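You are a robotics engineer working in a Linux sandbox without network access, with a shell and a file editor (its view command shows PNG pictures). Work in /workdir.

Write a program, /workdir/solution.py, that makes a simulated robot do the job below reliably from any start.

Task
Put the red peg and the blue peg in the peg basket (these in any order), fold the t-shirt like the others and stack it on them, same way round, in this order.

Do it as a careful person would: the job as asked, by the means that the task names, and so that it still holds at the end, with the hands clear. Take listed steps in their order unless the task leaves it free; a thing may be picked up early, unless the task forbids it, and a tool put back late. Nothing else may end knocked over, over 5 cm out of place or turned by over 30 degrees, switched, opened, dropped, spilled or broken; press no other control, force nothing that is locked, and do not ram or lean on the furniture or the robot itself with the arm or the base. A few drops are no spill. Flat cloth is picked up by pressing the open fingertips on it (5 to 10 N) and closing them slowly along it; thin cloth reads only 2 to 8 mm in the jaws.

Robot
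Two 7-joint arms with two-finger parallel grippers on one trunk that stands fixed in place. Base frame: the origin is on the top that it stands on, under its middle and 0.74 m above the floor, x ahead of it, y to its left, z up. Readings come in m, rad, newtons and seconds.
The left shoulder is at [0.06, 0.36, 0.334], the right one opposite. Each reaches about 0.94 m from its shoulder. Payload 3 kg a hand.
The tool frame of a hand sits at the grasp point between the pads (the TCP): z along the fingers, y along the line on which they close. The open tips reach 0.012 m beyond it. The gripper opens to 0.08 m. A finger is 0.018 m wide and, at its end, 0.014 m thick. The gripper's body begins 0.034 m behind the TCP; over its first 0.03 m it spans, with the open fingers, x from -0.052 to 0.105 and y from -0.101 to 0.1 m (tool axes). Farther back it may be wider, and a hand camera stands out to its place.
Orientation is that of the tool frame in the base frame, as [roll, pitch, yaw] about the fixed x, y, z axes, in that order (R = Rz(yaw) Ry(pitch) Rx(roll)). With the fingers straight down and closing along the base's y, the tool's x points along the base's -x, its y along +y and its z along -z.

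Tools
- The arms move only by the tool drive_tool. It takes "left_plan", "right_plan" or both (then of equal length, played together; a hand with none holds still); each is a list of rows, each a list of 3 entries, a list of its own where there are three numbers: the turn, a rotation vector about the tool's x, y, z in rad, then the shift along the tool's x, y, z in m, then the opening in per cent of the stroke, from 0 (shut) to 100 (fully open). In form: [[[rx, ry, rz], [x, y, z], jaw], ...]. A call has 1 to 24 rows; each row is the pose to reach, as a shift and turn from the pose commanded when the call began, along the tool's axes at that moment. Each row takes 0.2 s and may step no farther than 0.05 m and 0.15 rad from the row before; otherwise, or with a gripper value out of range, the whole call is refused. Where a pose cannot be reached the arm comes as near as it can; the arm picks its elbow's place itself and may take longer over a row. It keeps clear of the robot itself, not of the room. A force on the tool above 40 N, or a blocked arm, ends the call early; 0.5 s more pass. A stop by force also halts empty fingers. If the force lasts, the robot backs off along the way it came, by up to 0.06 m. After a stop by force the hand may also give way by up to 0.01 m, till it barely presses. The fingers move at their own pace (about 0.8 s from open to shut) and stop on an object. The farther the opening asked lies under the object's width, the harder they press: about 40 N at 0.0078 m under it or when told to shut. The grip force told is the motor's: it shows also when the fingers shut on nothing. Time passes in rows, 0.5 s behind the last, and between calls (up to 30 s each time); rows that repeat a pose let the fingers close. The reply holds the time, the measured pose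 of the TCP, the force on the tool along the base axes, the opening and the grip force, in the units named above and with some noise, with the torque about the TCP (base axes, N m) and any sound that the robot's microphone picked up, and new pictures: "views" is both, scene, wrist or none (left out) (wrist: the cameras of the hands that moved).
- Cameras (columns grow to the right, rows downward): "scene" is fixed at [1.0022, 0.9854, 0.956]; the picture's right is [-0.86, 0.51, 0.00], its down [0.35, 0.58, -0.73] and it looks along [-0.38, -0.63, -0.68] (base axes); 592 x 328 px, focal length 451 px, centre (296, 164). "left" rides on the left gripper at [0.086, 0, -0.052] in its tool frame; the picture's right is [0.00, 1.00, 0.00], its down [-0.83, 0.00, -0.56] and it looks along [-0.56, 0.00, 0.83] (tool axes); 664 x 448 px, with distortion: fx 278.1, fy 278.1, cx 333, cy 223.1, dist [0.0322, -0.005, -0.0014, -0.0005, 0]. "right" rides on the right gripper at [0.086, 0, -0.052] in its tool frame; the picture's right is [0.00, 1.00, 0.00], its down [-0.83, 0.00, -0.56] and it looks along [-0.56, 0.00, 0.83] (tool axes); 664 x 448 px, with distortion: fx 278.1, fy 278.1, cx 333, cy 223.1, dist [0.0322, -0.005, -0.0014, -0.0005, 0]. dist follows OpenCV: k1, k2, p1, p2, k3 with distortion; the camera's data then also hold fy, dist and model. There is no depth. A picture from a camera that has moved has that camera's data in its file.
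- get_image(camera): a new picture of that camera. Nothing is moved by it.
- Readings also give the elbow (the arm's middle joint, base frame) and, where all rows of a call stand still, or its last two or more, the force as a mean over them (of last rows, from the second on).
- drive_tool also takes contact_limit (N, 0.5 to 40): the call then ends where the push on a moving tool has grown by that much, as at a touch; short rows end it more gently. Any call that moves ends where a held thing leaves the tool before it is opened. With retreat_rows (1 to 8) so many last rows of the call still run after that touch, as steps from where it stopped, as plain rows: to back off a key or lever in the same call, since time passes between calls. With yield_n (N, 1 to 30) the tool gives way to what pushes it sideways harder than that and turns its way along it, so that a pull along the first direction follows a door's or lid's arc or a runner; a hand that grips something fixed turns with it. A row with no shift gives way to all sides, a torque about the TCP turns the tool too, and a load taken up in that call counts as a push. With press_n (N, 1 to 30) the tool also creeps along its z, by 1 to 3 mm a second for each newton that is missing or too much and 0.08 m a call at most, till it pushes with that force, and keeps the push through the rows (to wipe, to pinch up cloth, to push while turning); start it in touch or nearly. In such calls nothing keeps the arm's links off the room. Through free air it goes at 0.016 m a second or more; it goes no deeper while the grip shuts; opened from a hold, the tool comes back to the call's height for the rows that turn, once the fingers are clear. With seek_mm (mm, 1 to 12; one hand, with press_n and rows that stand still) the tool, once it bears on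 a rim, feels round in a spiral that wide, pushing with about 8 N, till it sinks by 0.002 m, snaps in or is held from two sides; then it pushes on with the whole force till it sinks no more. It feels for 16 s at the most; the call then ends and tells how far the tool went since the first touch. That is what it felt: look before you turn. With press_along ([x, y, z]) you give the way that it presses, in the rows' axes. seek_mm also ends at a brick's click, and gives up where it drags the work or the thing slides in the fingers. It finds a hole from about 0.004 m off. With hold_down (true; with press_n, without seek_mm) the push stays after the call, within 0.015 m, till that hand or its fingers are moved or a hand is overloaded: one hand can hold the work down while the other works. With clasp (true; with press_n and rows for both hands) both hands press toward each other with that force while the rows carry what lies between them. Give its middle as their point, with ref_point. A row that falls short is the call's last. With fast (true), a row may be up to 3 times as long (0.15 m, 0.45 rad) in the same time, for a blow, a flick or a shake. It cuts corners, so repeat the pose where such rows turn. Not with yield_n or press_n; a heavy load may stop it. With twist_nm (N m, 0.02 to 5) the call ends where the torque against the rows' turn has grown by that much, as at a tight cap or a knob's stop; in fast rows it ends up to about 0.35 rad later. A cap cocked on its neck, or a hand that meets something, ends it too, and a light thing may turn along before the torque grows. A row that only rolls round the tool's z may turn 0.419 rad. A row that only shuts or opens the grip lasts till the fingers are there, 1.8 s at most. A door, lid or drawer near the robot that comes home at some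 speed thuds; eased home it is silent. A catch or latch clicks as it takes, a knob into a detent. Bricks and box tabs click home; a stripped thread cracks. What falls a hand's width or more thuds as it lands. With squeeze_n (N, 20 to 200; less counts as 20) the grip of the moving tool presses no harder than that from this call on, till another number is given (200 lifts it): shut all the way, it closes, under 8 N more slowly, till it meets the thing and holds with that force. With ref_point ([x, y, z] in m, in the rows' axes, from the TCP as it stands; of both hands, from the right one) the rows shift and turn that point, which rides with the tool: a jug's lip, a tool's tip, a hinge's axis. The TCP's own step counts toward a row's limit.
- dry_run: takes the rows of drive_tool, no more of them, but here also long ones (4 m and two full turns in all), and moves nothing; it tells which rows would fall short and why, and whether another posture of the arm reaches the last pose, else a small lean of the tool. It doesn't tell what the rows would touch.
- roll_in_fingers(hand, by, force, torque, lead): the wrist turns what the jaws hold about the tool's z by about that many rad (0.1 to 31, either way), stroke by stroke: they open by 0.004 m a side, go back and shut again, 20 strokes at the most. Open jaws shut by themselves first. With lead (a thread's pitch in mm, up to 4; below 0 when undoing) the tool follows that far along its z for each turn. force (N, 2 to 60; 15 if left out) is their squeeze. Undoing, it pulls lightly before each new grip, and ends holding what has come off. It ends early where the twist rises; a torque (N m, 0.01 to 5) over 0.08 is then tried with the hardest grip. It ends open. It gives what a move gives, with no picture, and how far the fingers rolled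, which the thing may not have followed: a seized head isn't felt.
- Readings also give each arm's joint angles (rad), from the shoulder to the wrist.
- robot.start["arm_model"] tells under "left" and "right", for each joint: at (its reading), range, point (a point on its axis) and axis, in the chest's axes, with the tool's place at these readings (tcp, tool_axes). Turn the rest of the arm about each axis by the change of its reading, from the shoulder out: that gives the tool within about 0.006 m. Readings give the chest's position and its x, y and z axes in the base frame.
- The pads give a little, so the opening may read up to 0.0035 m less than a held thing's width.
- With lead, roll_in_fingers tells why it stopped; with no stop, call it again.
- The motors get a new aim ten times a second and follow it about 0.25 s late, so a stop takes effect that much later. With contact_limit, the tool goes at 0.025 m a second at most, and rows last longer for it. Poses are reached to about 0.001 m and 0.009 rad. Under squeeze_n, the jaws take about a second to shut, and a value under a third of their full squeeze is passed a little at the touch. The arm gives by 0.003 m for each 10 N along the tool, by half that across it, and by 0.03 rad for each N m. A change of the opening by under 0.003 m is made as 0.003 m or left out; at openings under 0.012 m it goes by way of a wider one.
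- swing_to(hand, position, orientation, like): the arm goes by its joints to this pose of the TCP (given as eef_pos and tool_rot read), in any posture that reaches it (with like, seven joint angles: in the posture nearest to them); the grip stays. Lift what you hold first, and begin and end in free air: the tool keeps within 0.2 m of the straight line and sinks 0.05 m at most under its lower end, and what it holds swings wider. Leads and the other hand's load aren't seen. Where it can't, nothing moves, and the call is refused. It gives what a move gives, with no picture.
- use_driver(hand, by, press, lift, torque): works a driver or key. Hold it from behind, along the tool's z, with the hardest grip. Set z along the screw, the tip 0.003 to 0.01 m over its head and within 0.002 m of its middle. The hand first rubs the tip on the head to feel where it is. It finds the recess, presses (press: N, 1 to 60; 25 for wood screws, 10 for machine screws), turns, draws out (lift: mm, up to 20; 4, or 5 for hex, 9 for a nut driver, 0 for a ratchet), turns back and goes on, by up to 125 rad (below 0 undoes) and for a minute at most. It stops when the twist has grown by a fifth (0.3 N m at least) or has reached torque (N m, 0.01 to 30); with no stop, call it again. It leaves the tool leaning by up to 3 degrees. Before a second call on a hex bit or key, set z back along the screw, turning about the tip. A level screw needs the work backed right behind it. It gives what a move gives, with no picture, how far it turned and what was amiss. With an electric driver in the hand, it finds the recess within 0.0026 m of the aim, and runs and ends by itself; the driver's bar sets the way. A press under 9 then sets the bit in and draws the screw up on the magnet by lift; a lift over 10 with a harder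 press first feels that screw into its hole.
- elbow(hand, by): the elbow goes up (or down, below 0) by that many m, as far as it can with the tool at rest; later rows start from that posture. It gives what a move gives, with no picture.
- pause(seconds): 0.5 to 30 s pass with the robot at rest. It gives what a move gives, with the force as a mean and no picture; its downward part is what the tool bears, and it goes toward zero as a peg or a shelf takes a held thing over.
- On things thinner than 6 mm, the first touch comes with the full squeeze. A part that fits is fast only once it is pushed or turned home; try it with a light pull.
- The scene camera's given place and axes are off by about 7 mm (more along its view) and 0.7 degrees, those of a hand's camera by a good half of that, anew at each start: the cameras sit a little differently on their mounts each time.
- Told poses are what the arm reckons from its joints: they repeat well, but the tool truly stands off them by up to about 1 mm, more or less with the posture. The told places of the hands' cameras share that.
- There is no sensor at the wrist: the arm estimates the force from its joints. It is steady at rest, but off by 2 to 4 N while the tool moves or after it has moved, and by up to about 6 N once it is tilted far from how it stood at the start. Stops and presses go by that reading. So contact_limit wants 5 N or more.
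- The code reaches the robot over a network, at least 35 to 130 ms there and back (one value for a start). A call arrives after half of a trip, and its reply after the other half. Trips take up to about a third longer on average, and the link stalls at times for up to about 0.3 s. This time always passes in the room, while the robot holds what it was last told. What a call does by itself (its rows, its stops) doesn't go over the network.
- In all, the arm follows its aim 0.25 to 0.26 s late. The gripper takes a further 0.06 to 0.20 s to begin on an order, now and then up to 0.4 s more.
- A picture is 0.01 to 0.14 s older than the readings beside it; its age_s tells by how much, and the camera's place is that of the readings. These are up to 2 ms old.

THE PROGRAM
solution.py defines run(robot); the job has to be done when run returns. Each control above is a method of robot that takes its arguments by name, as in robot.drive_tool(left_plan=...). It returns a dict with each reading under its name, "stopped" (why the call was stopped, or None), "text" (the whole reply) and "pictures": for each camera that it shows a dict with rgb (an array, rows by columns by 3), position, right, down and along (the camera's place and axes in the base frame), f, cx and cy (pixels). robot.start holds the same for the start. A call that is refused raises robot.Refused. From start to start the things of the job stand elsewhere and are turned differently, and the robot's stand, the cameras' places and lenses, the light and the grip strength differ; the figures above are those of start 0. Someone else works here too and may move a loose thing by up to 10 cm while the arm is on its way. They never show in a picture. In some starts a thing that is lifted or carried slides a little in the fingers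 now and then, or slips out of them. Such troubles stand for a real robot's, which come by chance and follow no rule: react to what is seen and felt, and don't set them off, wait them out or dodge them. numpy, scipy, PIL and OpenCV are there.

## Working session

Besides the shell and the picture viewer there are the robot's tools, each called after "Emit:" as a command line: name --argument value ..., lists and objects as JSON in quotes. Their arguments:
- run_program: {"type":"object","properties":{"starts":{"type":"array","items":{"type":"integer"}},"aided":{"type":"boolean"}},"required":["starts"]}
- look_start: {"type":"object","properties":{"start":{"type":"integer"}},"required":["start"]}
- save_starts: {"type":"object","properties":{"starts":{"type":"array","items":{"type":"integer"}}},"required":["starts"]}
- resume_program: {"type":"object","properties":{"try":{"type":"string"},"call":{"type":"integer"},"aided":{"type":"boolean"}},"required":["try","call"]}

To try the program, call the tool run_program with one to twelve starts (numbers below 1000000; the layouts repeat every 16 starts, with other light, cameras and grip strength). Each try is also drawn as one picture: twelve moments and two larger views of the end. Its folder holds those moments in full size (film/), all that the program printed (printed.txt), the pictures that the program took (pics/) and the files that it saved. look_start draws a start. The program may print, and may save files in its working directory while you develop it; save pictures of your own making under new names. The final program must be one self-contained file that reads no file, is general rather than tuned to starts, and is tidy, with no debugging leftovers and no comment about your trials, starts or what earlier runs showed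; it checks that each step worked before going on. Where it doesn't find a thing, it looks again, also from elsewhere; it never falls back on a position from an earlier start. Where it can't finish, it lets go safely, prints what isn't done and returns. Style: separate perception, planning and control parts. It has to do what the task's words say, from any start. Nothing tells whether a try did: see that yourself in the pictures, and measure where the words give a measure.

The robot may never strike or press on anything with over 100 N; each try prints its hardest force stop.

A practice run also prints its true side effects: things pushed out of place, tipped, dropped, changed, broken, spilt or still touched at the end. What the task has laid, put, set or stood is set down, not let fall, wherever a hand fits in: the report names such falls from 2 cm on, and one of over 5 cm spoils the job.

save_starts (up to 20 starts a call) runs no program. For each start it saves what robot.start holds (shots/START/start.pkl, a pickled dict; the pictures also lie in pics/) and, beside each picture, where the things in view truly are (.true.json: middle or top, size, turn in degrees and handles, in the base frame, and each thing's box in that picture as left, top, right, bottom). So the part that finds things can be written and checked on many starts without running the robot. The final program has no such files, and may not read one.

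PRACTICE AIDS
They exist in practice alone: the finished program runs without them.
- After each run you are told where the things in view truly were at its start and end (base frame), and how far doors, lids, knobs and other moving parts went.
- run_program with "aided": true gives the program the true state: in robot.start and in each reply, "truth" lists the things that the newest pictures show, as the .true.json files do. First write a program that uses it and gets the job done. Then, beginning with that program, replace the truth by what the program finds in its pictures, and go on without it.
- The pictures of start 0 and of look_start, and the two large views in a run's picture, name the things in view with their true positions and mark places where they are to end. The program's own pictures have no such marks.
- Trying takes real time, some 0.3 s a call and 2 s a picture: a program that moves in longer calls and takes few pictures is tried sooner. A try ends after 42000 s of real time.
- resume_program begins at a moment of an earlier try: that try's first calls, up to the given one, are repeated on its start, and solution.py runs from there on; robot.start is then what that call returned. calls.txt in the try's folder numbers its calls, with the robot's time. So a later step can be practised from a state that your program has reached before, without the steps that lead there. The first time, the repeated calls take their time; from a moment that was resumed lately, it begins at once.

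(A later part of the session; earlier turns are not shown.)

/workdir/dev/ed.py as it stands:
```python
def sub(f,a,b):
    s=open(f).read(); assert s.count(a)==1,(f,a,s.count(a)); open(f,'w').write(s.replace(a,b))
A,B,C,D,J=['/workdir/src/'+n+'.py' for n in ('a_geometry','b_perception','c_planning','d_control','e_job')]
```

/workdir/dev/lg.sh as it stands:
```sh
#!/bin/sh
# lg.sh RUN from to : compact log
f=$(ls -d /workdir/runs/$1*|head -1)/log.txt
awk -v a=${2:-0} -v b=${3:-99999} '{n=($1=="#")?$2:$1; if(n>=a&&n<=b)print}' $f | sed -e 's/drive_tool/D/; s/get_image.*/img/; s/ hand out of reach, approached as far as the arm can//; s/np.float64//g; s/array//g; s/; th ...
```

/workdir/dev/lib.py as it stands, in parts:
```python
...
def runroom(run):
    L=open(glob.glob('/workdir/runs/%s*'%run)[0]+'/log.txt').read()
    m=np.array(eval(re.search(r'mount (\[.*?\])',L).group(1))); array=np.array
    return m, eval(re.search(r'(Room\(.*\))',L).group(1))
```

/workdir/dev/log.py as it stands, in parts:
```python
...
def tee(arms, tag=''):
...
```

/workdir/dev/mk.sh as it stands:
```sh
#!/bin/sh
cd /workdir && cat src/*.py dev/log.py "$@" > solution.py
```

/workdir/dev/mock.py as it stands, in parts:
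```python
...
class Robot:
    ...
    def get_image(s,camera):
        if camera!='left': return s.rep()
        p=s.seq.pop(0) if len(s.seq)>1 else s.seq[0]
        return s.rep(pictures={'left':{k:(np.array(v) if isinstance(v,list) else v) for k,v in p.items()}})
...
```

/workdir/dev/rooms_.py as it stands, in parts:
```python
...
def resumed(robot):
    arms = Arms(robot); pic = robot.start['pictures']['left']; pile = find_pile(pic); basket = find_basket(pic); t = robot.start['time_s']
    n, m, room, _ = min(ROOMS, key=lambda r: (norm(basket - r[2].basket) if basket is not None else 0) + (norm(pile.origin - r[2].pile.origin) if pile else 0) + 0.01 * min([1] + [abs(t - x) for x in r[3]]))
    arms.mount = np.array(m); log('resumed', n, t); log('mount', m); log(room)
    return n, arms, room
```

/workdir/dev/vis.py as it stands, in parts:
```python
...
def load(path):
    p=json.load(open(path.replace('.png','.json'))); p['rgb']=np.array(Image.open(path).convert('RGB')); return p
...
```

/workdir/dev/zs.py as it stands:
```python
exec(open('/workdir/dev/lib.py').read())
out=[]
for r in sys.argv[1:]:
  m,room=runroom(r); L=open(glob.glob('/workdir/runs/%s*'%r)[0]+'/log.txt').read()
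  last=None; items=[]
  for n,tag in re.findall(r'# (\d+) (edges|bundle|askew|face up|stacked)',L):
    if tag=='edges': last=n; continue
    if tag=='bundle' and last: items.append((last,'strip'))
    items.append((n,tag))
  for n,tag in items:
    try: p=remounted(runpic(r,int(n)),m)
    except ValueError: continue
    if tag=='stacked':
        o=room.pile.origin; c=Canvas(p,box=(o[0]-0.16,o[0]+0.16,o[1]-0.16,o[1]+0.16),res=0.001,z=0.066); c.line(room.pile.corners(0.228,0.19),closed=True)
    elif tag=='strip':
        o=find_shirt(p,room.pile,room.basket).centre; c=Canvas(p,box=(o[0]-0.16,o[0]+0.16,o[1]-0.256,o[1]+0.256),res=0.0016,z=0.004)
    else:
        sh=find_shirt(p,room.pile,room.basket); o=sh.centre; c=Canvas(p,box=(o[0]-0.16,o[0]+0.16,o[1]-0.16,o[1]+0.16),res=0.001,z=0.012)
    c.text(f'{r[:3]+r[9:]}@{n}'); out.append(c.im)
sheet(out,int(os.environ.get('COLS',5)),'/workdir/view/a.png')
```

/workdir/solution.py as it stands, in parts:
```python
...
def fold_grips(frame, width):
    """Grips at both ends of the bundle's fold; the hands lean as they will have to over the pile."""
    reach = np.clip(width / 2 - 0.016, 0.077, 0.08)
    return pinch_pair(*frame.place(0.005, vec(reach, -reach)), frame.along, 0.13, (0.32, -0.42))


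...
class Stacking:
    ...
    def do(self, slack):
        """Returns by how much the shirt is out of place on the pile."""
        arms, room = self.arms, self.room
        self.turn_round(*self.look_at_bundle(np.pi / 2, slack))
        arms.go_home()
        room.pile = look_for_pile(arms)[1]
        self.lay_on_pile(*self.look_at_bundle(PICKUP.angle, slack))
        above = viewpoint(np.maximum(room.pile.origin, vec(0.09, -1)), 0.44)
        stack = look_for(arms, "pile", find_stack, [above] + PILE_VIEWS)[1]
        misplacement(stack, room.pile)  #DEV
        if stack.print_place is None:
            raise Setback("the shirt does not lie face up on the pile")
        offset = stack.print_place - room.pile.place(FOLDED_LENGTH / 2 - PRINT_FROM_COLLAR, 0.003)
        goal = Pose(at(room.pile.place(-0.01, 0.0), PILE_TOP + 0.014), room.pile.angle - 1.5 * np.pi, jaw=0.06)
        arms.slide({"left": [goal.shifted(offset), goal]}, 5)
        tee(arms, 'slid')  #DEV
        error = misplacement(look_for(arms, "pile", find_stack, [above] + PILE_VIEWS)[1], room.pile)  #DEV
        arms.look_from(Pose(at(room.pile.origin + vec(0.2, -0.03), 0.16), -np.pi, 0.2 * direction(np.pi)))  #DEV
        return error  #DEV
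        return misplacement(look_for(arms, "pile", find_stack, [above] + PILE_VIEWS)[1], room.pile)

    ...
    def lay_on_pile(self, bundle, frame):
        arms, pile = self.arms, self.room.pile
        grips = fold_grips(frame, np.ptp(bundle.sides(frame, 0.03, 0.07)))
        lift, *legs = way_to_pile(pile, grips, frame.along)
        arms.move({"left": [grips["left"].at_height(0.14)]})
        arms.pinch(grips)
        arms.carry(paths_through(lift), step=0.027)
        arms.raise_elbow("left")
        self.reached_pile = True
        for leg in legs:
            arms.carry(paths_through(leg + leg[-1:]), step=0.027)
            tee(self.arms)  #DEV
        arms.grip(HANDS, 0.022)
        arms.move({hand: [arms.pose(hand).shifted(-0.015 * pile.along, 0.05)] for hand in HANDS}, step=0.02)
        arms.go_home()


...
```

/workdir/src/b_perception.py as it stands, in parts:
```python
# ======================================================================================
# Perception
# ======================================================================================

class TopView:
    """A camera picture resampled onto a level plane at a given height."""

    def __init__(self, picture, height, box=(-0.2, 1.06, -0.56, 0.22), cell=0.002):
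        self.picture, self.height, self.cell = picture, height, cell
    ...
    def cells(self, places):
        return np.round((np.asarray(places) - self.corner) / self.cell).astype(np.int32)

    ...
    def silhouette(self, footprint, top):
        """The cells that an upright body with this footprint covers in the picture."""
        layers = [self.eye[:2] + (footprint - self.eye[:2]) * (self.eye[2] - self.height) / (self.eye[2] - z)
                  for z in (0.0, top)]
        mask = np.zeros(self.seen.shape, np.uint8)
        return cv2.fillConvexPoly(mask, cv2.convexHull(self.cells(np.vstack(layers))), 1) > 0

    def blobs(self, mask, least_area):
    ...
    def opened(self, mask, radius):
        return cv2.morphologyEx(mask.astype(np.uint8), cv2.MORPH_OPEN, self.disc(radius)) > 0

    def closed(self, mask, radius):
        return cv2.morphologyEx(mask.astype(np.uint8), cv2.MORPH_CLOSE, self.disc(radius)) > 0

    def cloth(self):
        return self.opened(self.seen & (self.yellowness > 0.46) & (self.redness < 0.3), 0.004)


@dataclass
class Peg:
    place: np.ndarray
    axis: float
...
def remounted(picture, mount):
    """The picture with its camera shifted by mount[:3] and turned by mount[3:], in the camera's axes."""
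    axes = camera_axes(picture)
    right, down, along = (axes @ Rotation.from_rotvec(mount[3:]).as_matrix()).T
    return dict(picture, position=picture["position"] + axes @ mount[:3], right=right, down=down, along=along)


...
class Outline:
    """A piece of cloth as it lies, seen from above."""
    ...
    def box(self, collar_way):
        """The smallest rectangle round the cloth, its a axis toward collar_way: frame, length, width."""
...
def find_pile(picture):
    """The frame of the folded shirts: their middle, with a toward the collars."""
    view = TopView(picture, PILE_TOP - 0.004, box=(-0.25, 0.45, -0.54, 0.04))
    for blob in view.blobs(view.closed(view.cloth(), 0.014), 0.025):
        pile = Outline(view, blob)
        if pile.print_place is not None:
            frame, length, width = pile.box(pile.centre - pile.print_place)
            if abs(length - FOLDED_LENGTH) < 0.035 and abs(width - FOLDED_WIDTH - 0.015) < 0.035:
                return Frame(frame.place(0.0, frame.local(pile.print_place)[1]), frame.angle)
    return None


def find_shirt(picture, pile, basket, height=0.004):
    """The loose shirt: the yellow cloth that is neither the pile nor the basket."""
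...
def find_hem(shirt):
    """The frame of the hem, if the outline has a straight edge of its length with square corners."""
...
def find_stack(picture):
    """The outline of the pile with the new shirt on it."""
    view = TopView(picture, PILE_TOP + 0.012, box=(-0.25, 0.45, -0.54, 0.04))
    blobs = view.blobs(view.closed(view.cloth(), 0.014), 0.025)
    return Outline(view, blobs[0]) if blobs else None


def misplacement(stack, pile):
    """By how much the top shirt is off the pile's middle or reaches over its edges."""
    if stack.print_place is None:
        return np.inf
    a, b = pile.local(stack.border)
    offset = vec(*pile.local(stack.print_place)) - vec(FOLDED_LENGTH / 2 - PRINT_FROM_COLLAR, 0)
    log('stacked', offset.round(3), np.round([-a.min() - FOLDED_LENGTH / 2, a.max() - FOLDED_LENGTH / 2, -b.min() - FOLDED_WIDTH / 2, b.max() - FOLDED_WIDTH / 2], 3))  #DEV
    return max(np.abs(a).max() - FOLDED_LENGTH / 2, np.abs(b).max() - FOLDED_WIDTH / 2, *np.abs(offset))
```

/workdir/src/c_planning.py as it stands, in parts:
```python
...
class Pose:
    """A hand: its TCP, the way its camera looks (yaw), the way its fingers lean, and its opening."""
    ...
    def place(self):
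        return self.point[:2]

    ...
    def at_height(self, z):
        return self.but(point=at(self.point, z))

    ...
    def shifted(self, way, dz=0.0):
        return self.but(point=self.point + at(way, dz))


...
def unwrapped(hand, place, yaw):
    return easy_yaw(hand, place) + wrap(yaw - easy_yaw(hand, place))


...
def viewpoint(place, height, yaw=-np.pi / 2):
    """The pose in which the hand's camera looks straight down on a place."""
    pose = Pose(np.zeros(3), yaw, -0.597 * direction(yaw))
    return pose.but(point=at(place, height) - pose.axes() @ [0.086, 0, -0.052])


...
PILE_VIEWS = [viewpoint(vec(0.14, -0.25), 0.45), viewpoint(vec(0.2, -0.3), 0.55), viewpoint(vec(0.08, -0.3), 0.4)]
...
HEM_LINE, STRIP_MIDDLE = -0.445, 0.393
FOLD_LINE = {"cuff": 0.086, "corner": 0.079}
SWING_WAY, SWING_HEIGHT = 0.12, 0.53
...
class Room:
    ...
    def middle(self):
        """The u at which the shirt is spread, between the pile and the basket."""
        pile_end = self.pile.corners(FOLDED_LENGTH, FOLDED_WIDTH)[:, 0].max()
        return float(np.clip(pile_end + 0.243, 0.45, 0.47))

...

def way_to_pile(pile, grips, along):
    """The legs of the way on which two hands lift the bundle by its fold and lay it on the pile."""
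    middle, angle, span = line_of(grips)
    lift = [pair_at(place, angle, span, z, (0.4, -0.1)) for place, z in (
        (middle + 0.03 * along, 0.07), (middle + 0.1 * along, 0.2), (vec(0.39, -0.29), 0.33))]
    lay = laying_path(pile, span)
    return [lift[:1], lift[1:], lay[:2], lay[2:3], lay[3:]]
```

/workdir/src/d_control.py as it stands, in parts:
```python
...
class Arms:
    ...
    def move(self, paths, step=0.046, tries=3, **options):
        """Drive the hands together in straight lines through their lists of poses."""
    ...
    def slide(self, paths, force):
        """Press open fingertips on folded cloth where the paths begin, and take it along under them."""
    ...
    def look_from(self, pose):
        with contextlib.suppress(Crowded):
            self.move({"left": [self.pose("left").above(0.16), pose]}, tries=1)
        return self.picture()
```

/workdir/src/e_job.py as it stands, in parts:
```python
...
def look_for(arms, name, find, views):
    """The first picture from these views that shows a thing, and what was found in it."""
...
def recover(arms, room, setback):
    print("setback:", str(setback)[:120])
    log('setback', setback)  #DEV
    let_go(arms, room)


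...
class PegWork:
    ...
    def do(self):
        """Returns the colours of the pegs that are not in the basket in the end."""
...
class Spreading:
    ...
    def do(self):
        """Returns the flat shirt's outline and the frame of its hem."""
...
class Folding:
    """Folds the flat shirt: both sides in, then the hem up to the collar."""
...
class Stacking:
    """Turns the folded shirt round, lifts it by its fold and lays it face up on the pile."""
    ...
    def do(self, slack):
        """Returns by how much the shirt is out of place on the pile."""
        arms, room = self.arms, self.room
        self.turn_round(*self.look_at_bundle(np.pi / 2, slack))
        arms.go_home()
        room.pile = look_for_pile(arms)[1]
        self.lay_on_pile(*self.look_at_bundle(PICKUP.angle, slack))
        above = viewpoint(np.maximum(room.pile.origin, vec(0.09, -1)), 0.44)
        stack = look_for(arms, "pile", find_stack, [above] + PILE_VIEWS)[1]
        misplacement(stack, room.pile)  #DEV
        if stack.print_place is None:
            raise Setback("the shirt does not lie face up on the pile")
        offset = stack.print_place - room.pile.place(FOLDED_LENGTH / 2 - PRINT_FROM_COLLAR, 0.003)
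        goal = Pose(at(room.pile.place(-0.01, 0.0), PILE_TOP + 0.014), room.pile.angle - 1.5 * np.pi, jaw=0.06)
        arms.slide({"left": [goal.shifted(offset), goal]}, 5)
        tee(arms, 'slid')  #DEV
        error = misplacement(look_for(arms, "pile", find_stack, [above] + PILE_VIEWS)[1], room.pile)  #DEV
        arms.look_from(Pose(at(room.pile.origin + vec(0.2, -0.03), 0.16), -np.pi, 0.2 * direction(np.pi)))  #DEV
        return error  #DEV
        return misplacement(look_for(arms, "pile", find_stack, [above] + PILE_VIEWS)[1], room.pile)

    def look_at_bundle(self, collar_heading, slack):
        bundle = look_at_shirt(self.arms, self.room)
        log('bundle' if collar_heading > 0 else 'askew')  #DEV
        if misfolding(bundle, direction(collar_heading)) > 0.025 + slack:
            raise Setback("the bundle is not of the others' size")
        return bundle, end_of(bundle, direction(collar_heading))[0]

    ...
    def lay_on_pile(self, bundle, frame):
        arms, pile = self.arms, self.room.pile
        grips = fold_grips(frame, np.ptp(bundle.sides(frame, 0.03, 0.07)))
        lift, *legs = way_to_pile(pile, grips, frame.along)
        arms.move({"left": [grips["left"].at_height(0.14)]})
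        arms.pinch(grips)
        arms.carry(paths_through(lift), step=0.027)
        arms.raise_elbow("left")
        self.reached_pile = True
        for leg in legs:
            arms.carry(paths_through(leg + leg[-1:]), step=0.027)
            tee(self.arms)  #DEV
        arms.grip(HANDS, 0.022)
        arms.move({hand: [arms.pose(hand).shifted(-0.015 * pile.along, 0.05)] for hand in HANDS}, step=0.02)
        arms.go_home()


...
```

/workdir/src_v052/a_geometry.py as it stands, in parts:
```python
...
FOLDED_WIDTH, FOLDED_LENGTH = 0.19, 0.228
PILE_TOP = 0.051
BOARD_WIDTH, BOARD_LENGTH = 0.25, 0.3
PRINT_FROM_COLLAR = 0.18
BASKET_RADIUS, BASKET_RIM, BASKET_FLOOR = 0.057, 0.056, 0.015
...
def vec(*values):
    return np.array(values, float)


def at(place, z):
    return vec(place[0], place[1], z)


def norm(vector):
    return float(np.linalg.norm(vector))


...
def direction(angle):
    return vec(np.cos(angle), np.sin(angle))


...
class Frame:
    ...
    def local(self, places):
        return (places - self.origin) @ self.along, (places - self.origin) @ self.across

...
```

```bash
cd /workdir && grep -rl "0.215" --include=*.json . | head -5; grep -rhoE '\{"name": "[^"]*", "centre": [^}]*0\.215[^}]*\}' --include=*.json --include=*.txt . | sort | uniq | head -8; grep -rh "0.215" runs/*/printed.txt | head -5 | cut -c1-700; ls shots/0/pics start0/pics
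```

```text
./shots/9/pics/000_scene.true.json
./shots/9/pics/000_right.true.json
./shots/9/pics/000_left.true.json
./shots/2/pics/000_scene.true.json
./shots/2/pics/000_right.true.json
{"name": "folded yellow t-shirt", "centre": [0.231, -0.098, 0.02], "size": [0.215, 0.244, 0.021], "yaw": 50.0, "tilt": 0, "foot_top_z": [0.008, 0.032], "box": [115, 319, 135, 328]}
{"name": "folded yellow t-shirt", "centre": [0.231, -0.098, 0.02], "size": [0.215, 0.244, 0.021], "yaw": 50.0, "tilt": 0, "foot_top_z": [0.008, 0.032]}
{"name": "folded yellow t-shirt", "centre": [0.246, -0.099, 0.041], "size": [0.215, 0.244, 0.021], "yaw": 53.0, "tilt": 0, "foot_top_z": [0.031, 0.051], "box": [11, 236, 145, 328]}
{"name": "folded yellow t-shirt", "centre": [0.246, -0.099, 0.041], "size": [0.215, 0.244, 0.021], "yaw": 53.0, "tilt": 0, "foot_top_z": [0.031, 0.051], "box": [171, -8, 235, 21]}
{"name": "folded yellow t-shirt", "centre": [0.246, -0.099, 0.041], "size": [0.215, 0.244, 0.021], "yaw": 53.0, "tilt": 0, "foot_top_z": [0.031, 0.051]}
{"name": "folded yellow t-shirt", "centre": [0.266, -0.101, 0.02], "size": [0.215, 0.244, 0.021], "yaw": 22.0, "tilt": 0, "foot_top_z": [0.008, 0.032], "box": [206, 123, 284, 149]}
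{"name": "folded yellow t-shirt", "centre": [0.266, -0.101, 0.02], "size": [0.215, 0.244, 0.021], "yaw": 22.0, "tilt": 0, "foot_top_z": [0.008, 0.032]}
{"name": "folded yellow t-shirt", "centre": [0.275, -0.106, 0.041], "size": [0.215, 0.244, 0.021], "yaw": 24.0, "tilt": 0, "foot_top_z": [0.031, 0.051], "box": [105, -9, 245, 38]}
    T {'name': 'folded yellow t-shirt', 'centre': [0.236, -0.112, 0.041], 'size': [0.215, 0.244, 0.021], 'yaw': 55.0, 'tilt': 0, 'foot_top_z': [0.031, 0.051]}
    T {'name': 'folded yellow t-shirt', 'centre': [0.22, -0.112, 0.02], 'size': [0.215, 0.244, 0.021], 'yaw': 52.0, 'tilt': 0, 'foot_top_z': [0.008, 0.032]}
    T {'name': 'folded yellow t-shirt', 'centre': [0.236, -0.112, 0.041], 'size': [0.215, 0.244, 0.021], 'yaw': 55.0, 'tilt': 0, 'foot_top_z': [0.031, 0.051]}
    T {'name': 'folded yellow t-shirt', 'centre': [0.22, -0.112, 0.02], 'size': [0.215, 0.244, 0.021], 'yaw': 52.0, 'tilt': 0, 'foot_top_z': [0.008, 0.032]}
    T {'name': 'folded yellow t-shirt', 'centre': [0.236, -0.112, 0.041], 'size': [0.215, 0.244, 0.021], 'yaw': 55.0, 'tilt': 0, 'foot_top_z': [0.031, 0.051]}
shots/0/pics:
000_left.json
000_left.png
000_left.true.json
000_right.json
000_right.png
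000_right.true.json
000_scene.json
000_scene.png
000_scene.true.json

start0/pics:
000_left.json
000_left.png
000_right.json
000_right.png
000_scene.json
000_scene.png
```

```bash
cd /workdir && cat > /tmp/e1.py <<'E'
exec(open('dev/ed.py').read())
sub(B,'''    def cloth(self):
        return self.opened(self.seen & (self.yellowness > 0.46) & (self.redness < 0.3), 0.004)
''','''    def cloth(self):
        return self.opened(self.seen & (self.yellowness > 0.46) & (self.redness < 0.3), 0.004)

    def bundles(self):
        """The outlines of what may be folded shirts, the largest first."""
        return [Outline(self, self.hull(self.places[blob])) for blob in self.blobs(self.closed(self.cloth(), 0.014), 0.025)]
''')
sub(B,'''        mask = np.zeros(self.seen.shape, np.uint8)
        return cv2.fillConvexPoly(mask, cv2.convexHull(self.cells(np.vstack(layers))), 1) > 0
''','''        return self.hull(np.vstack(layers))

    def hull(self, places):
        return cv2.fillConvexPoly(np.zeros(self.seen.shape, np.uint8), cv2.convexHull(self.cells(places)), 1) > 0
''')
sub(B,'''    view = TopView(picture, PILE_TOP - 0.004, box=(-0.25, 0.45, -0.54, 0.04))
    for blob in view.blobs(view.closed(view.cloth(), 0.014), 0.025):
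        pile = Outline(view, blob)
''','''    for pile in TopView(picture, PILE_TOP - 0.004, PILE_AREA).bundles():
''')
sub(B,'''    """The outline of the pile with the new shirt on it."""
    view = TopView(picture, PILE_TOP + 0.012, box=(-0.25, 0.45, -0.54, 0.04))
    blobs = view.blobs(view.closed(view.cloth(), 0.014), 0.025)
    return Outline(view, blobs[0]) if blobs else None
''','''    """The outline of the pile with the new shirt face up on it."""
    bundles = TopView(picture, PILE_TOP + 0.012, PILE_AREA).bundles()
    return next((stack for stack in bundles if stack.print_place is not None), None)


def off_centre(stack, pile):
    """How far the top shirt lies from the pile's middle, to judge by its print."""
    return stack.print_place - pile.place(FOLDED_LENGTH / 2 - PRINT_FROM_COLLAR, 0.0)
''')
sub(B,'''    if stack.print_place is None:
        return np.inf
    a, b = pile.local(stack.border)
    offset = vec(*pile.local(stack.print_place)) - vec(FOLDED_LENGTH / 2 - PRINT_FROM_COLLAR, 0)
''','''    a, b = pile.local(stack.border)
    offset = off_centre(stack, pile)
''')
sub(B,'''# Perception
# ======================================================================================

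''','''# Perception
# ======================================================================================

PILE_AREA = (-0.25, 0.45, -0.54, 0.04)


''')
sub(A,'PRINT_FROM_COLLAR = 0.18','PRINT_FROM_COLLAR = 0.176')
sub(C,'"cuff": 0.086','"cuff": 0.097')
sub(C,'''def way_to_pile(pile, grips, along):''','''def centring(pile, offset):
    """The path on which the left hand slides the top shirt to the pile's middle."""
    goal = Pose(at(pile.place(-0.01, 0.0), PILE_TOP + 0.014), unwrapped("left", pile.origin, pile.angle + np.pi / 2), jaw=0.06)
    return {"left": [goal.shifted(offset), goal]}


def way_to_pile(pile, grips, along):''')
s=open(J).read()
i=s.index('        above = viewpoint(np.maximum(room.pile.origin'); j=s.index('    def look_at_bundle(')
s=s[:i]+'''        stack = self.look_at_stack()
        for _ in range(2):
            misplacement(stack, room.pile)  #DEV
            if norm(off_centre(stack, room.pile)) > 0.011:
                arms.slide(centring(room.pile, off_centre(stack, room.pile)), 5)
                tee(arms, 'slid')  #DEV
                stack = self.look_at_stack()
        arms.look_from(Pose(at(room.pile.origin + vec(0.2, -0.03), 0.16), -np.pi, 0.2 * direction(np.pi)))  #DEV
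        return misplacement(stack, room.pile)

    def look_at_stack(self):
        above = viewpoint(np.maximum(self.room.pile.origin, vec(0.09, -1)), 0.44)
        return look_for(self.arms, "shirt's front", find_stack, [above] + PILE_VIEWS)[1]

'''+s[j:]
open(J,'w').write(s)
sub(J,'''        arms.move({"left": [grips["left"].at_height(0.14)]})
''','')
E
python3 /tmp/e1.py; cat > dev/r5.py <<'E'
def run(robot):
    key, arms, room = resumed(robot)
    try:
        shirt = find_shirt(remounted(robot.start['pictures']['left'], arms.mount), room.pile, room.basket)
        if shirt.area > 0.12: Folding(arms, room).do(shirt, find_hem(shirt))
        print(Stacking(arms, room).do(0.02))
    except SystemError: return
    except Setback as s:
        arms.robot.get_image(camera='scene'); recover(arms, room, s)
E
cat > /tmp/t2.py <<'E'
exec(open('/workdir/dev/lib.py').read())
m,room=runroom('053_start90')
for n in (211,214,216,218):
    p=remounted(load(f'/workdir/runs/053_start90/pics/{n}_left.png'),m); st=find_stack(p); print(st and off_centre(st,room.pile).round(3))
p=remounted(load(f'/workdir/runs/053_start90/pics/184_left.png'),m); pl=find_pile(p); print(pl, pl.local(TopView(p, PILE_TOP - 0.004, PILE_AREA).bundles()[0].print_place),TopView(p, PILE_TOP - 0.004, PILE_AREA).bundles()[0].box(vec(0,1)))
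E
python3 /tmp/t2.py; sh dev/mk.sh dev/rooms_.py dev/r5.py
```

```text
[ 0.076 -0.024]
[ 0.071 -0.023]
[ 0.07  -0.027]
[ 0.074 -0.022]
Frame(origin=array([-0.01171751, -0.24199998]), angle=np.float64(1.5707963267948966)) (np.float64(-0.06620792581698465), np.float64(5.846192695441687e-19)) (Frame(origin=array([-0.00200002, -0.24199998]), angle=np.float64(1.5707963267948966)), np.float64(0.22800000000000004), np.float64(0.20000000000000004))
```

Emit:
resume_program --try "047_start90" --call 96 --aided true

```text
start 90: the program ran to its end; ended at 402 s after 96 calls; force stops 0; side effects: none; picture: runs/054_start90/film.png
truly, at the start (base frame, m): red peg middle [0.763, 0.289, 0.018], turned 29.0 degrees; peg basket top [0.708, 0.425, 0.015], turned -146.0 degrees; blue peg middle [0.813, 0.323, 0.018], turned 38.0 degrees; yellow t-shirt middle [0.446, 0.119, 0.035], its own corners (two of the hem, then the upper outer ends) [[0.5, 0.059, 0.002], [0.434, 0.1, 0.001], [0.504, 0.201, 0.001], [0.438, 0.025, 0.003]], the middle of its top edge [0.419, 0.221, 0.002], 17% lying open; peg basket middle [0.708, 0.425, 0.033], turned -146.0 degrees
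truly, at the end (base frame, m): red peg middle [0.763, 0.289, 0.018], turned 29.0 degrees; peg basket top [0.708, 0.425, 0.015], turned -146.0 degrees; blue peg middle [0.813, 0.323, 0.018], turned 38.0 degrees; yellow t-shirt middle [0.193, -0.17, 0.064], its own corners (two of the hem, then the upper outer ends) [[0.045, -0.135, 0.06], [0.177, -0.036, 0.065], [0.229, -0.092, 0.06], [0.121, -0.203, 0.075]], the middle of its top edge [0.109, -0.09, 0.055], 27% lying open; folded yellow t-shirt middle [0.167, -0.175, 0.041], turned 44.0 degrees; folded yellow t-shirt middle [0.159, -0.17, 0.02], turned 41.0 degrees; shirt board middle [0.161, -0.173, 0.005], turned 43.0 degrees
drawn z 0.021 hem [0.003, 0.01, 0.023] [-0.008, -0.004, 0.021] neck [0.023, 0.455, 0.002]
halved z 0.036 hem [0.003, 0.02, 0.007] [-0.01, 0.021, 0.015] neck [0.009, 0.002, 0.002]
turned z 0.188 hem [0.24, -0.108, 0.002] [0.248, -0.115, 0.004] neck [0.241, -0.091, 0.002]
 z 0.33 hem [-0.015, -0.014, 0.095] [0.04, -0.012, 0.11] neck [0.005, 0.017, 0.101]
 z 0.329 hem [-0.03, 0.002, 0.087] [0.039, 0.008, 0.112] neck [0.011, 0.025, 0.105]
 z 0.27 hem [-0.053, 0.005, 0.04] [0.037, 0.022, 0.059] neck [0.017, 0.031, 0.053]
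 z 0.074 hem [-0.063, 0.217, 0.055] [0.053, 0.205, 0.034] neck [0.016, 0.218, 0.053]
slid z 0.213 hem [0.336, 0.032, 0.06] [0.294, -0.128, 0.062] neck [0.314, -0.047, 0.055]
slid z 0.213 hem [0.334, 0.039, 0.06] [0.294, -0.121, 0.065] neck [0.313, -0.036, 0.055]
0.045171123003913766
```

```bash
cd /workdir; grep '^#' runs/054_start90/log.txt | cut -c1-160 | tail -18; python3 dev/zs.py 054_start90 && cp view/a.png view/b.png;  ls runs/054_start90/pics | grep png | tail -12 | tr '\n' ' '
```

```text
# 0 misfit 0.043 area 0.167 length 0.552 None
# 0 edges [0.176, 0.174, 0.206]
# 0 side -1 left cuff [ 0.323 -0.203] (np.float64(-1.56), array([-0.  ,  0.25]))
# 0 side -1 right corner [ 0.022 -0.174] (np.float64(1.58), array([-0.,  0.]))
# 11 edges [0.091, 0.1, 0.097]
# 19 slid Frame(origin=array([ 0.39022036, -0.44531926]), angle=np.float64(1.566522940846975))
# 19 edges [0.174, 0.173, 0.22]
# 19 side 1 left cuff [0.322 0.222] (np.float64(-1.58), array([ 0., -0.]))
# 19 side 1 right corner [0.022 0.176] (np.float64(1.57), array([-0.  , -0.05]))
# 30 edges [0.092, 0.099, 0.1]
# 42 bundle
# 42 size 0.238 0.2 0.192 -0.03
# 53 askew
# 53 size 0.239 0.201 0.194 0.07
# 53 lay [0.12  0.6   0.075] 0.228 [0.26, 0.46, 0.54, 0.54, 0.5, 0.4, 0.24]
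# 73 stacked [ 0.087 -0.002] [ 0.012 -0.004 -0.011  0.069]
# 79 stacked [0.023 0.002] [ 0.01  -0.002 -0.013  0.051]
# 87 stacked [0.017 0.001] [ 0.01  -0.004 -0.017  0.045]
184_left.png 186_left.png 197_scene.png 199_scene.png 201_scene.png 204_scene.png 211_left.png 217_scene.png 219_left.png 224_scene.png 226_left.png 228_left.png 
```

View /workdir/view/b.png

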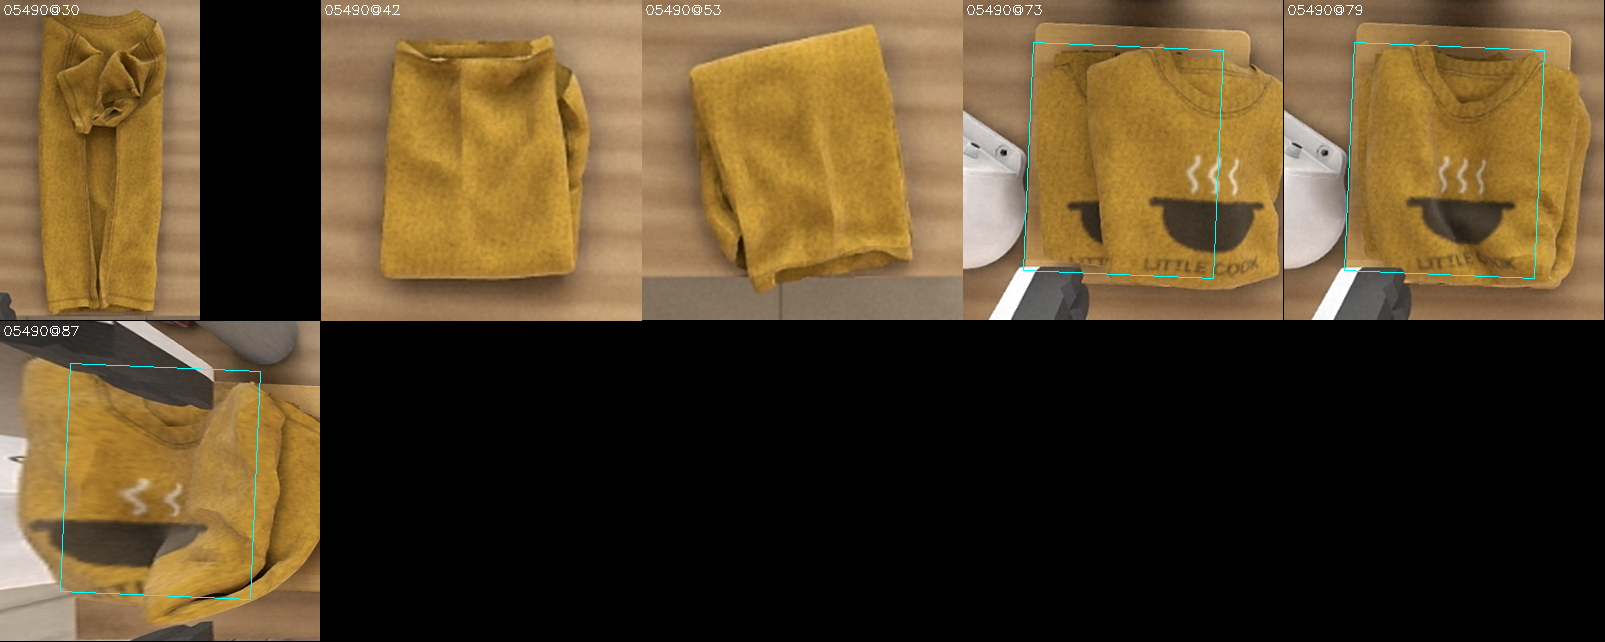

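View /workdir/runs/054_start90/pics/228_left.png

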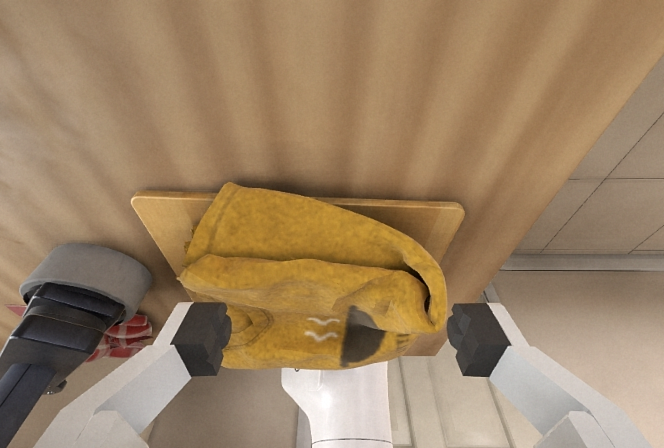

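```bash
cd /workdir; sed -n '/^def fold_grips/,$p' src_v047/c_planning.py; ls runs/051_start90; grep -n "def laying_path" -B28 -A22 runs/051_start90/solution.py 2>/dev/null | head -90
```

```text
calls.txt
film
film.png
log.txt
pics
printed.txt
solution.py
772-def fold_grips(pile, frame, width):
773-    """Grips at both ends of the bundle's fold; the hands lean as they will have to over the pile."""
774-    reach, shift = np.clip(width / 2 - 0.014, 0.077, 0.08), grip_shift(pile)
775-    return pinch_pair(*frame.place(0.005, vec(reach - shift, -reach - shift / 3)), frame.along, 0.13, (0.3, -0.35))
776-
777-
778-def grip_shift(pile):
779-    """How far inward the right hand holds the bundle, where the pile is very near its shoulder."""
780-    nearest = norm(pile.place(-0.06, -0.078) - SHOULDER["right"][:2])
781-    return float(np.clip(0.185 - nearest, 0, 0.012))
782-
783-
784-def over_pile(pile, a, b, z, span, back):
785-    """Both hands abreast over the pile; they lean back toward the collars, and aside to give the right arm room."""
786-    pair = pair_at(pile.place(a, b), pile.angle - np.pi / 2, span, z, (5 * max(0.165 - span, 0), 0), back * pile.along)
787-    right = leaned(pair["right"], -pile.across, np.arange(0.14, 0.79, 0.02), lambda pose: stretch("right", pose) > 0.228)
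788-    return {"left": pair["left"].but(lean=pair["left"].lean + right.lean - pair["right"].lean), "right": right}
789-
790-
791-def wrists_apart(pile, pair):
792-    """The left hand leans away from its shoulder and from the right hand, lest its elbow swing round."""
793-    left, right = pair["left"], pair["right"]
794-    left = left.but(lean=0.5 * left.lean @ pile.across * pile.across)
795-    left = leaned(left, pile.along, LEANS, lambda pose: stretch("left", pose) > 0.4)
796-    left = left.shifted(0.04 * (right.lean - left.lean) @ pile.along * pile.along)
797-    return dict(pair, left=leaned(left, -pile.across, LEANS, lambda pose: norm(pose.wrist - right.wrist) > 0.22))
798-
799-
800:def laying_path(pile, span):
801-    """Let the hanging bundle down just behind the pile and draw it on; the right arm clears mast and shoulder."""
802-    shift = grip_shift(pile)
803-
804-    def path(rear, back):
805-        stations = [(rear, 2 * shift, 0.33), *np.linspace((rear, 2 * shift, 0.27), (FOLD_END, 1.2 * shift, 0.073), 6)]
806-        return [over_pile(pile, *station, span, back) for station in stations]
807-
808-    def cost(choice):
809-        rights = [pair["right"] for pair in path(*choice)]
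810-        cramped = 4 * max(0.055 - min(map(mast_gap, rights)), 0) + max(0.228 - min(stretch("right", pose) for pose in rights), 0)
811-        return 20 * cramped - 15 * choice[0] + abs(choice[1] - 0.45) + lean_aside(pile, rights)
812-
813-    best = min(itertools.product((0.135, 0.125, 0.115), np.arange(0.2, 0.61, 0.1)), key=cost)
814-    log('lay', np.round(best, 3), round(min(stretch("right", pair["right"]) for pair in path(*best)), 3), [round(float(lean_aside(pile, [pair["right"]])), 2) for pair in path(*best)])  #DEV
815-    pairs = [over_pile(pile, 0.08, shift + 0.07, 0.34, span, 0.3 * best[1])] + path(*best)
816-    return [wrists_apart(pile, pair) for pair in pairs[:-2]] + pairs[-2:]
817-
818-
819-def lean_aside(pile, poses):
820-    return max(-pose.lean @ pile.across for pose in poses)
821-
822-
```

```bash
cd /workdir && cat > /tmp/e1.py <<'E'
exec(open('dev/ed.py').read())
old=open('runs/051_start90/solution.py').read(); s=open(C).read()
def fn(t,name):
    i=t.index('def '+name+'('); j=t.index('\n\n\n',i); return t[i:j+3]
s=s.replace(fn(s,'fold_grips'),fn(old,'fold_grips').replace('(0.3, -0.35)','(0.32, -0.42)').replace('0.014','0.016')+fn(old,'grip_shift'))
s=s.replace(fn(s,'laying_path'),fn(old,'laying_path')).replace(fn(s,'centring'),'')
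open(C,'w').write(s)
sub(C,'{"cuff": 0.097, "corner": 0.079}','{"cuff": 0.098, "corner": 0.068}')
sub(J,'fold_grips(frame, np','fold_grips(pile, frame, np')
s=open(J).read()
i=s.index('        stack = self.look_at_stack()\n        for _'); j=s.index('    def look_at_bundle(')
s=s[:i]+'''        above = viewpoint(np.maximum(room.pile.origin, vec(0.09, -1)), 0.44)
        stack = look_for(arms, "shirt's front", find_stack, [above] + PILE_VIEWS)[1]
        misplacement(stack, room.pile)  #DEV
        arms.look_from(Pose(at(room.pile.origin + vec(0.2, -0.03), 0.16), -np.pi, 0.2 * direction(np.pi)))  #DEV
        return misplacement(stack, room.pile)

'''+s[j:]
open(J,'w').write(s)
s=open(B).read(); s=s.replace(fn(s,'off_centre'),''); open(B,'w').write(s)
sub(B,'    offset = off_centre(stack, pile)\n','    offset = vec(*pile.local(stack.print_place)) - vec(FOLDED_LENGTH / 2 - PRINT_FROM_COLLAR, 0)\n')
E
python3 /tmp/e1.py; sh dev/mk.sh dev/rooms_.py dev/r5.py; python3 -c "import ast;ast.parse(open('solution.py').read())"; sed -i 's/    if tag==.bundle. and last: items.append((last,.strip.))/&\n    if tag=="stacked" and items and items[-1][1]=="stacked": continue/' dev/zs.py
```

```text
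(no output)
```

Emit:
resume_program --try "047_start90" --call 96 --aided true

```text
start 90: the program ran to its end; ended at 376 s after 81 calls; force stops 0; side effects: tee is still touched; picture: runs/055_start90/film.png
truly, at the start (base frame, m): red peg middle [0.763, 0.289, 0.018], turned 29.0 degrees; peg basket top [0.708, 0.425, 0.015], turned -146.0 degrees; blue peg middle [0.813, 0.323, 0.018], turned 38.0 degrees; yellow t-shirt middle [0.446, 0.119, 0.035], its own corners (two of the hem, then the upper outer ends) [[0.5, 0.059, 0.002], [0.434, 0.1, 0.001], [0.504, 0.201, 0.001], [0.438, 0.025, 0.003]], the middle of its top edge [0.419, 0.221, 0.002], 17% lying open; peg basket middle [0.708, 0.425, 0.033], turned -146.0 degrees
truly, at the end (base frame, m): red peg middle [0.763, 0.289, 0.018], turned 29.0 degrees; peg basket top [0.708, 0.425, 0.015], turned -146.0 degrees; blue peg middle [0.813, 0.323, 0.018], turned 38.0 degrees; yellow t-shirt middle [0.171, -0.191, 0.066], its own corners (two of the hem, then the upper outer ends) [[0.017, -0.184, 0.043], [0.127, -0.076, 0.062], [0.193, -0.109, 0.071], [0.112, -0.21, 0.061]], the middle of its top edge [0.103, -0.096, 0.055], 27% lying open; folded yellow t-shirt middle [0.167, -0.175, 0.041], turned 44.0 degrees; folded yellow t-shirt middle [0.159, -0.17, 0.02], turned 41.0 degrees; shirt board middle [0.161, -0.173, 0.005], turned 43.0 degrees
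drawn z 0.021 hem [-0.007, 0.018, 0.022] [0.008, -0.001, 0.013] neck [-0.006, 0.456, 0.002]
halved z 0.035 hem [-0.012, 0.017, 0.003] [0.008, 0.014, 0.021] neck [-0.025, 0.001, 0.002]
turned z 0.189 hem [0.229, -0.1, 0.002] [0.208, -0.092, 0.008] neck [0.246, -0.092, 0.002]
 z 0.33 hem [-0.045, -0.012, 0.102] [0.01, -0.011, 0.098] neck [0.004, 0.025, 0.105]
 z 0.329 hem [-0.092, 0.01, 0.098] [0.016, 0.004, 0.106] neck [0.016, 0.053, 0.117]
 z 0.27 hem [-0.116, 0.015, 0.045] [0.016, 0.009, 0.05] neck [0.012, 0.057, 0.064]
 z 0.073 hem [-0.119, 0.212, 0.044] [0.036, 0.209, 0.065] neck [0.005, 0.212, 0.057]
0.016748597081930564
```

```bash
cd /workdir; grep '^#' runs/055_start90/log.txt | cut -c1-160 | tail -14; python3 dev/zs.py 055_start90 && cp view/a.png view/b.png;  ls runs/055_start90/pics | grep png | tail -12 | tr '\n' ' '; sh dev/lg.sh 055_start90 58 76 250; cat dev/pics.py
```

```text
# 0 side -1 right corner [ 0.022 -0.174] (np.float64(1.58), array([-0.,  0.]))
# 11 edges [0.079, 0.091, 0.093]
# 19 slid Frame(origin=array([ 0.39664739, -0.44526494]), angle=np.float64(1.5879386722241964))
# 19 edges [0.172, 0.173, 0.221]
# 19 side 1 left cuff [0.321 0.223] (np.float64(-1.55), array([0., 0.]))
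# 19 side 1 right corner [0.02  0.174] (np.float64(1.59), array([0.06, 0.  ]))
# 30 edges [0.082, 0.097, 0.101]
# 42 bundle
# 42 size 0.238 0.193 0.188 0.05
# 53 askew
# 53 size 0.234 0.195 0.191 0.08
# 53 lay [0.115 0.6  ] 0.226 [0.52, 0.74, 0.78, 0.78, 0.74, 0.66, 0.5]
# 72 stacked [-0.002  0.009] [ 0.012 -0.006  0.017  0.013]
# 74 stacked [-0.002  0.009] [ 0.012 -0.006  0.017  0.013]
167_scene.png 170_scene.png 173_left.png 180_scene.png 184_left.png 186_left.png 199_scene.png 201_scene.png 203_scene.png 205_scene.png 210_left.png 213_left.png 58 D t=335.1 l:[0.555,-0.229,0.018] y-2.95 o39.8 F[1,0,3] q[-1.1,1.3,1.1,2.2,-1.2,0.8,-1.3] r:[0.406,-0.257,0.019] y0.18 o39.8 F[-2,0,5] q[0.7,0.9,0.2,1.5,-0.4,1.2,0.1]
59 D t=336.3 l:[0.555,-0.23,0.02] y-2.95 o5.6 F[1,-1,6] q[-1.1,1.3,1.1,2.2,-1.2,0.8,-1.3] r:[0.407,-0.257,0.022] y0.18 o6.5 F[0,0,8] q[0.7,0.9,0.2,1.5,-0.4,1.2,0.1]
60 D t=337.5 l:[0.559,-0.258,0.067] y-2.96 o5.5 F[-1,2,-1] q[-1.0,1.3,1.2,2.1,-1.0,1.0,-1.4] r:[0.41,-0.286,0.065] y0.18 o6.2 F[-1,0,-1] q[0.5,0.7,0.3,1.8,-0.3,0.8,0.0]
61 elbow t=339.7 l:[0.559,-0.258,0.068] y-2.97 o5.5 F[-1,1,0] q[-0.3,0.5,0.4,2.1,0.2,0.7,-2.2] r:[0.41,-0.286,0.066] y0.18 o6.2 F[-2,1,-1] q[0.5,0.7,0.3,1.8,-0.3,0.8,0.0]
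62 elbow t=340.6 l:[0.559,-0.258,0.067] y-2.97 o5.5 F[-1,1,0] q[-0.3,0.5,0.5,2.1,0.2,0.7,-2.2] r:[0.41,-0.286,0.066] y0.18 o6.2 F[-2,1,-1] q[0.5,0.7,0.3,1.8,-0.3,0.8,0.0]
63 elbow t=341.5 l:[0.559,-0.258,0.067] y-2.97 o5.5 F[-1,1,0] q[-0.3,0.5,0.5,2.1,0.2,0.7,-2.2] r:[0.41,-0.286,0.066] y0.18 o6.2 F[-1,1,-1] q[0.5,0.7,0.3,1.8,-0.3,0.8,0.0]
64 D t=344.9 l:[0.465,-0.277,0.329] y-2.96 o5.5 F[2,1,-1] q[-0.3,-0.0,0.6,2.1,0.4,1.2,-2.0] r:[0.316,-0.304,0.33] y0.19 o6.2 F[2,1,-1] q[0.3,0.0,0.4,2.0,-0.0,1.2,-0.2]
65 D t=349.8 l:[0.086,-0.116,0.33] y-3.14 o5.4 F[-2,-1,-5] q[0.2,-0.5,0.6,2.6,1.1,1.6,-2.0] r:[-0.063,-0.128,0.328] y0.01 o6.2 F[2,1,0] q[0.8,-1.0,0.2,2.9,0.8,1.7,-0.0]
66 D t=351.3 l:[0.087,-0.125,0.269] y-3.14 o5.3 F[-3,-1,-4] q[0.2,-0.1,0.7,2.5,1.1,1.5,-2.0] r:[-0.063,-0.127,0.27] y-0.00 o6.2 F[2,2,1] q[0.8,-0.7,0.2,2.9,0.8,1.7,-0.1]
67 D t=356.6 l:[0.078,-0.353,0.073] y-3.14 o5.0 F[0,2,-2] q[0.5,1.0,0.6,1.6,0.2,1.2,-1.5] r:[-0.074,-0.354,0.074] y0.00 o6.6 F[-1,3,6] q[0.3,0.0,-0.1,3.0,0.3,0.9,-0.8]
68 D t=362.7 l:[0.078,-0.353,0.073] y-3.14 o22.1 F[0,2,-4] q[0.5,1.0,0.6,1.6,0.2,1.2,-1.5] r:[-0.074,-0.354,0.074] y0.01 o22.6 F[1,0,0] q[0.3,0.0,-0.1,3.0,0.3,0.9,-0.8]
69 D t=363.9 l:[0.078,-0.369,0.122] y-3.14 o22.1 F[-1,2,-2] q[0.5,0.9,0.6,1.5,0.2,1.3,-1.4] r:[-0.075,-0.369,0.123] y-0.00 o22.6 F[-1,0,-1] q[0.3,-0.2,-0.1,3.0,0.1,1.1,-0.8]
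70 D t=369.1 l:[0.46,-0.313,0.459] y-1.57 o79.6 F[0,1,-4] q[0.4,0.4,0.2,1.1,-0.2,2.2,-0.2] r:[0.031,-0.66,0.3] y-0.78 o80.0 F[-1,2,0] q[-0.0,-0.3,-0.2,2.5,-0.1,1.0,-0.2]
71 D t=371.9 l:[0.09,-0.283,0.348] y-1.57 o79.6 F[1,2,0] q[0.7,0.4,0.5,1.6,0.1,1.8,0.4] r:[0.03,-0.66,0.3] y-0.78 o80.0 F[-1,2,0] q[-0.0,-0.3,-0.2,2.5,-0.1,1.0,-0.2]
72 img
# 72 stacked [-0.002  0.009] [ 0.012 -0.006  0.017  0.013]
73 D t=375.6 l:[0.188,-0.273,0.16] y-3.14 o79.6 F[1,1,-2] q[0.4,0.1,0.5,2.4,0.2,0.6,-1.6] r:[0.031,-0.66,0.3] y-0.78 o80.0 F[-2,2,0] q[-0.0,-0.3,-0.2,2.5,-0.1,1.0,-0.2]
74 img
# 74 stacked [-0.002  0.009] [ 0.012 -0.006  0.017  0.013]
import sys,glob,os; sys.path.insert(0,'/workdir/dev')
from vis import *
run=sorted(glob.glob('/workdir/runs/%s*'%sys.argv[1]))[0]
pat=sys.argv[2] if len(sys.argv)>2 else ''
sc=float(sys.argv[3]) if len(sys.argv)>3 else 0.6
import re
f=[x for x in sorted(glob.glob(run+'/pics/*.png')) if '000_' not in os.path.basename(x) and re.search(pat,os.path.basename(x))]
ims=[]
for x in f:
    im=np.array(Image.open(x).convert('RGB')); cv2.putText(im,os.path.basename(x)[:-4],(5,25),0,0.8,(0,255,255),2); ims.append(im)
print(len(ims))
sheet(ims,max(1,int(1400/(664*sc))),'/workdir/view/a.png',sc)
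```

```bash
cd /workdir && python3 - <<'E'
from PIL import Image
import numpy as np
P='runs/055_start90/pics/'
ims=[Image.open(P+f'{n}_scene.png').convert('RGB').crop((230,0,430,200)).resize((400,400),Image.LANCZOS) for n in (199,201,203,205)]
top=np.hstack([np.array(i) for i in ims]); b=np.array(Image.open('view/b.png').convert('RGB'))[:320,:1280]
l=np.array(Image.open(P+'213_left.png').convert('RGB').crop((130,128,490,448)).resize((320,320)))
Image.fromarray(np.vstack([np.hstack([b,l]),top])).save('view/a.png')
E
```

```text
(no output)
```

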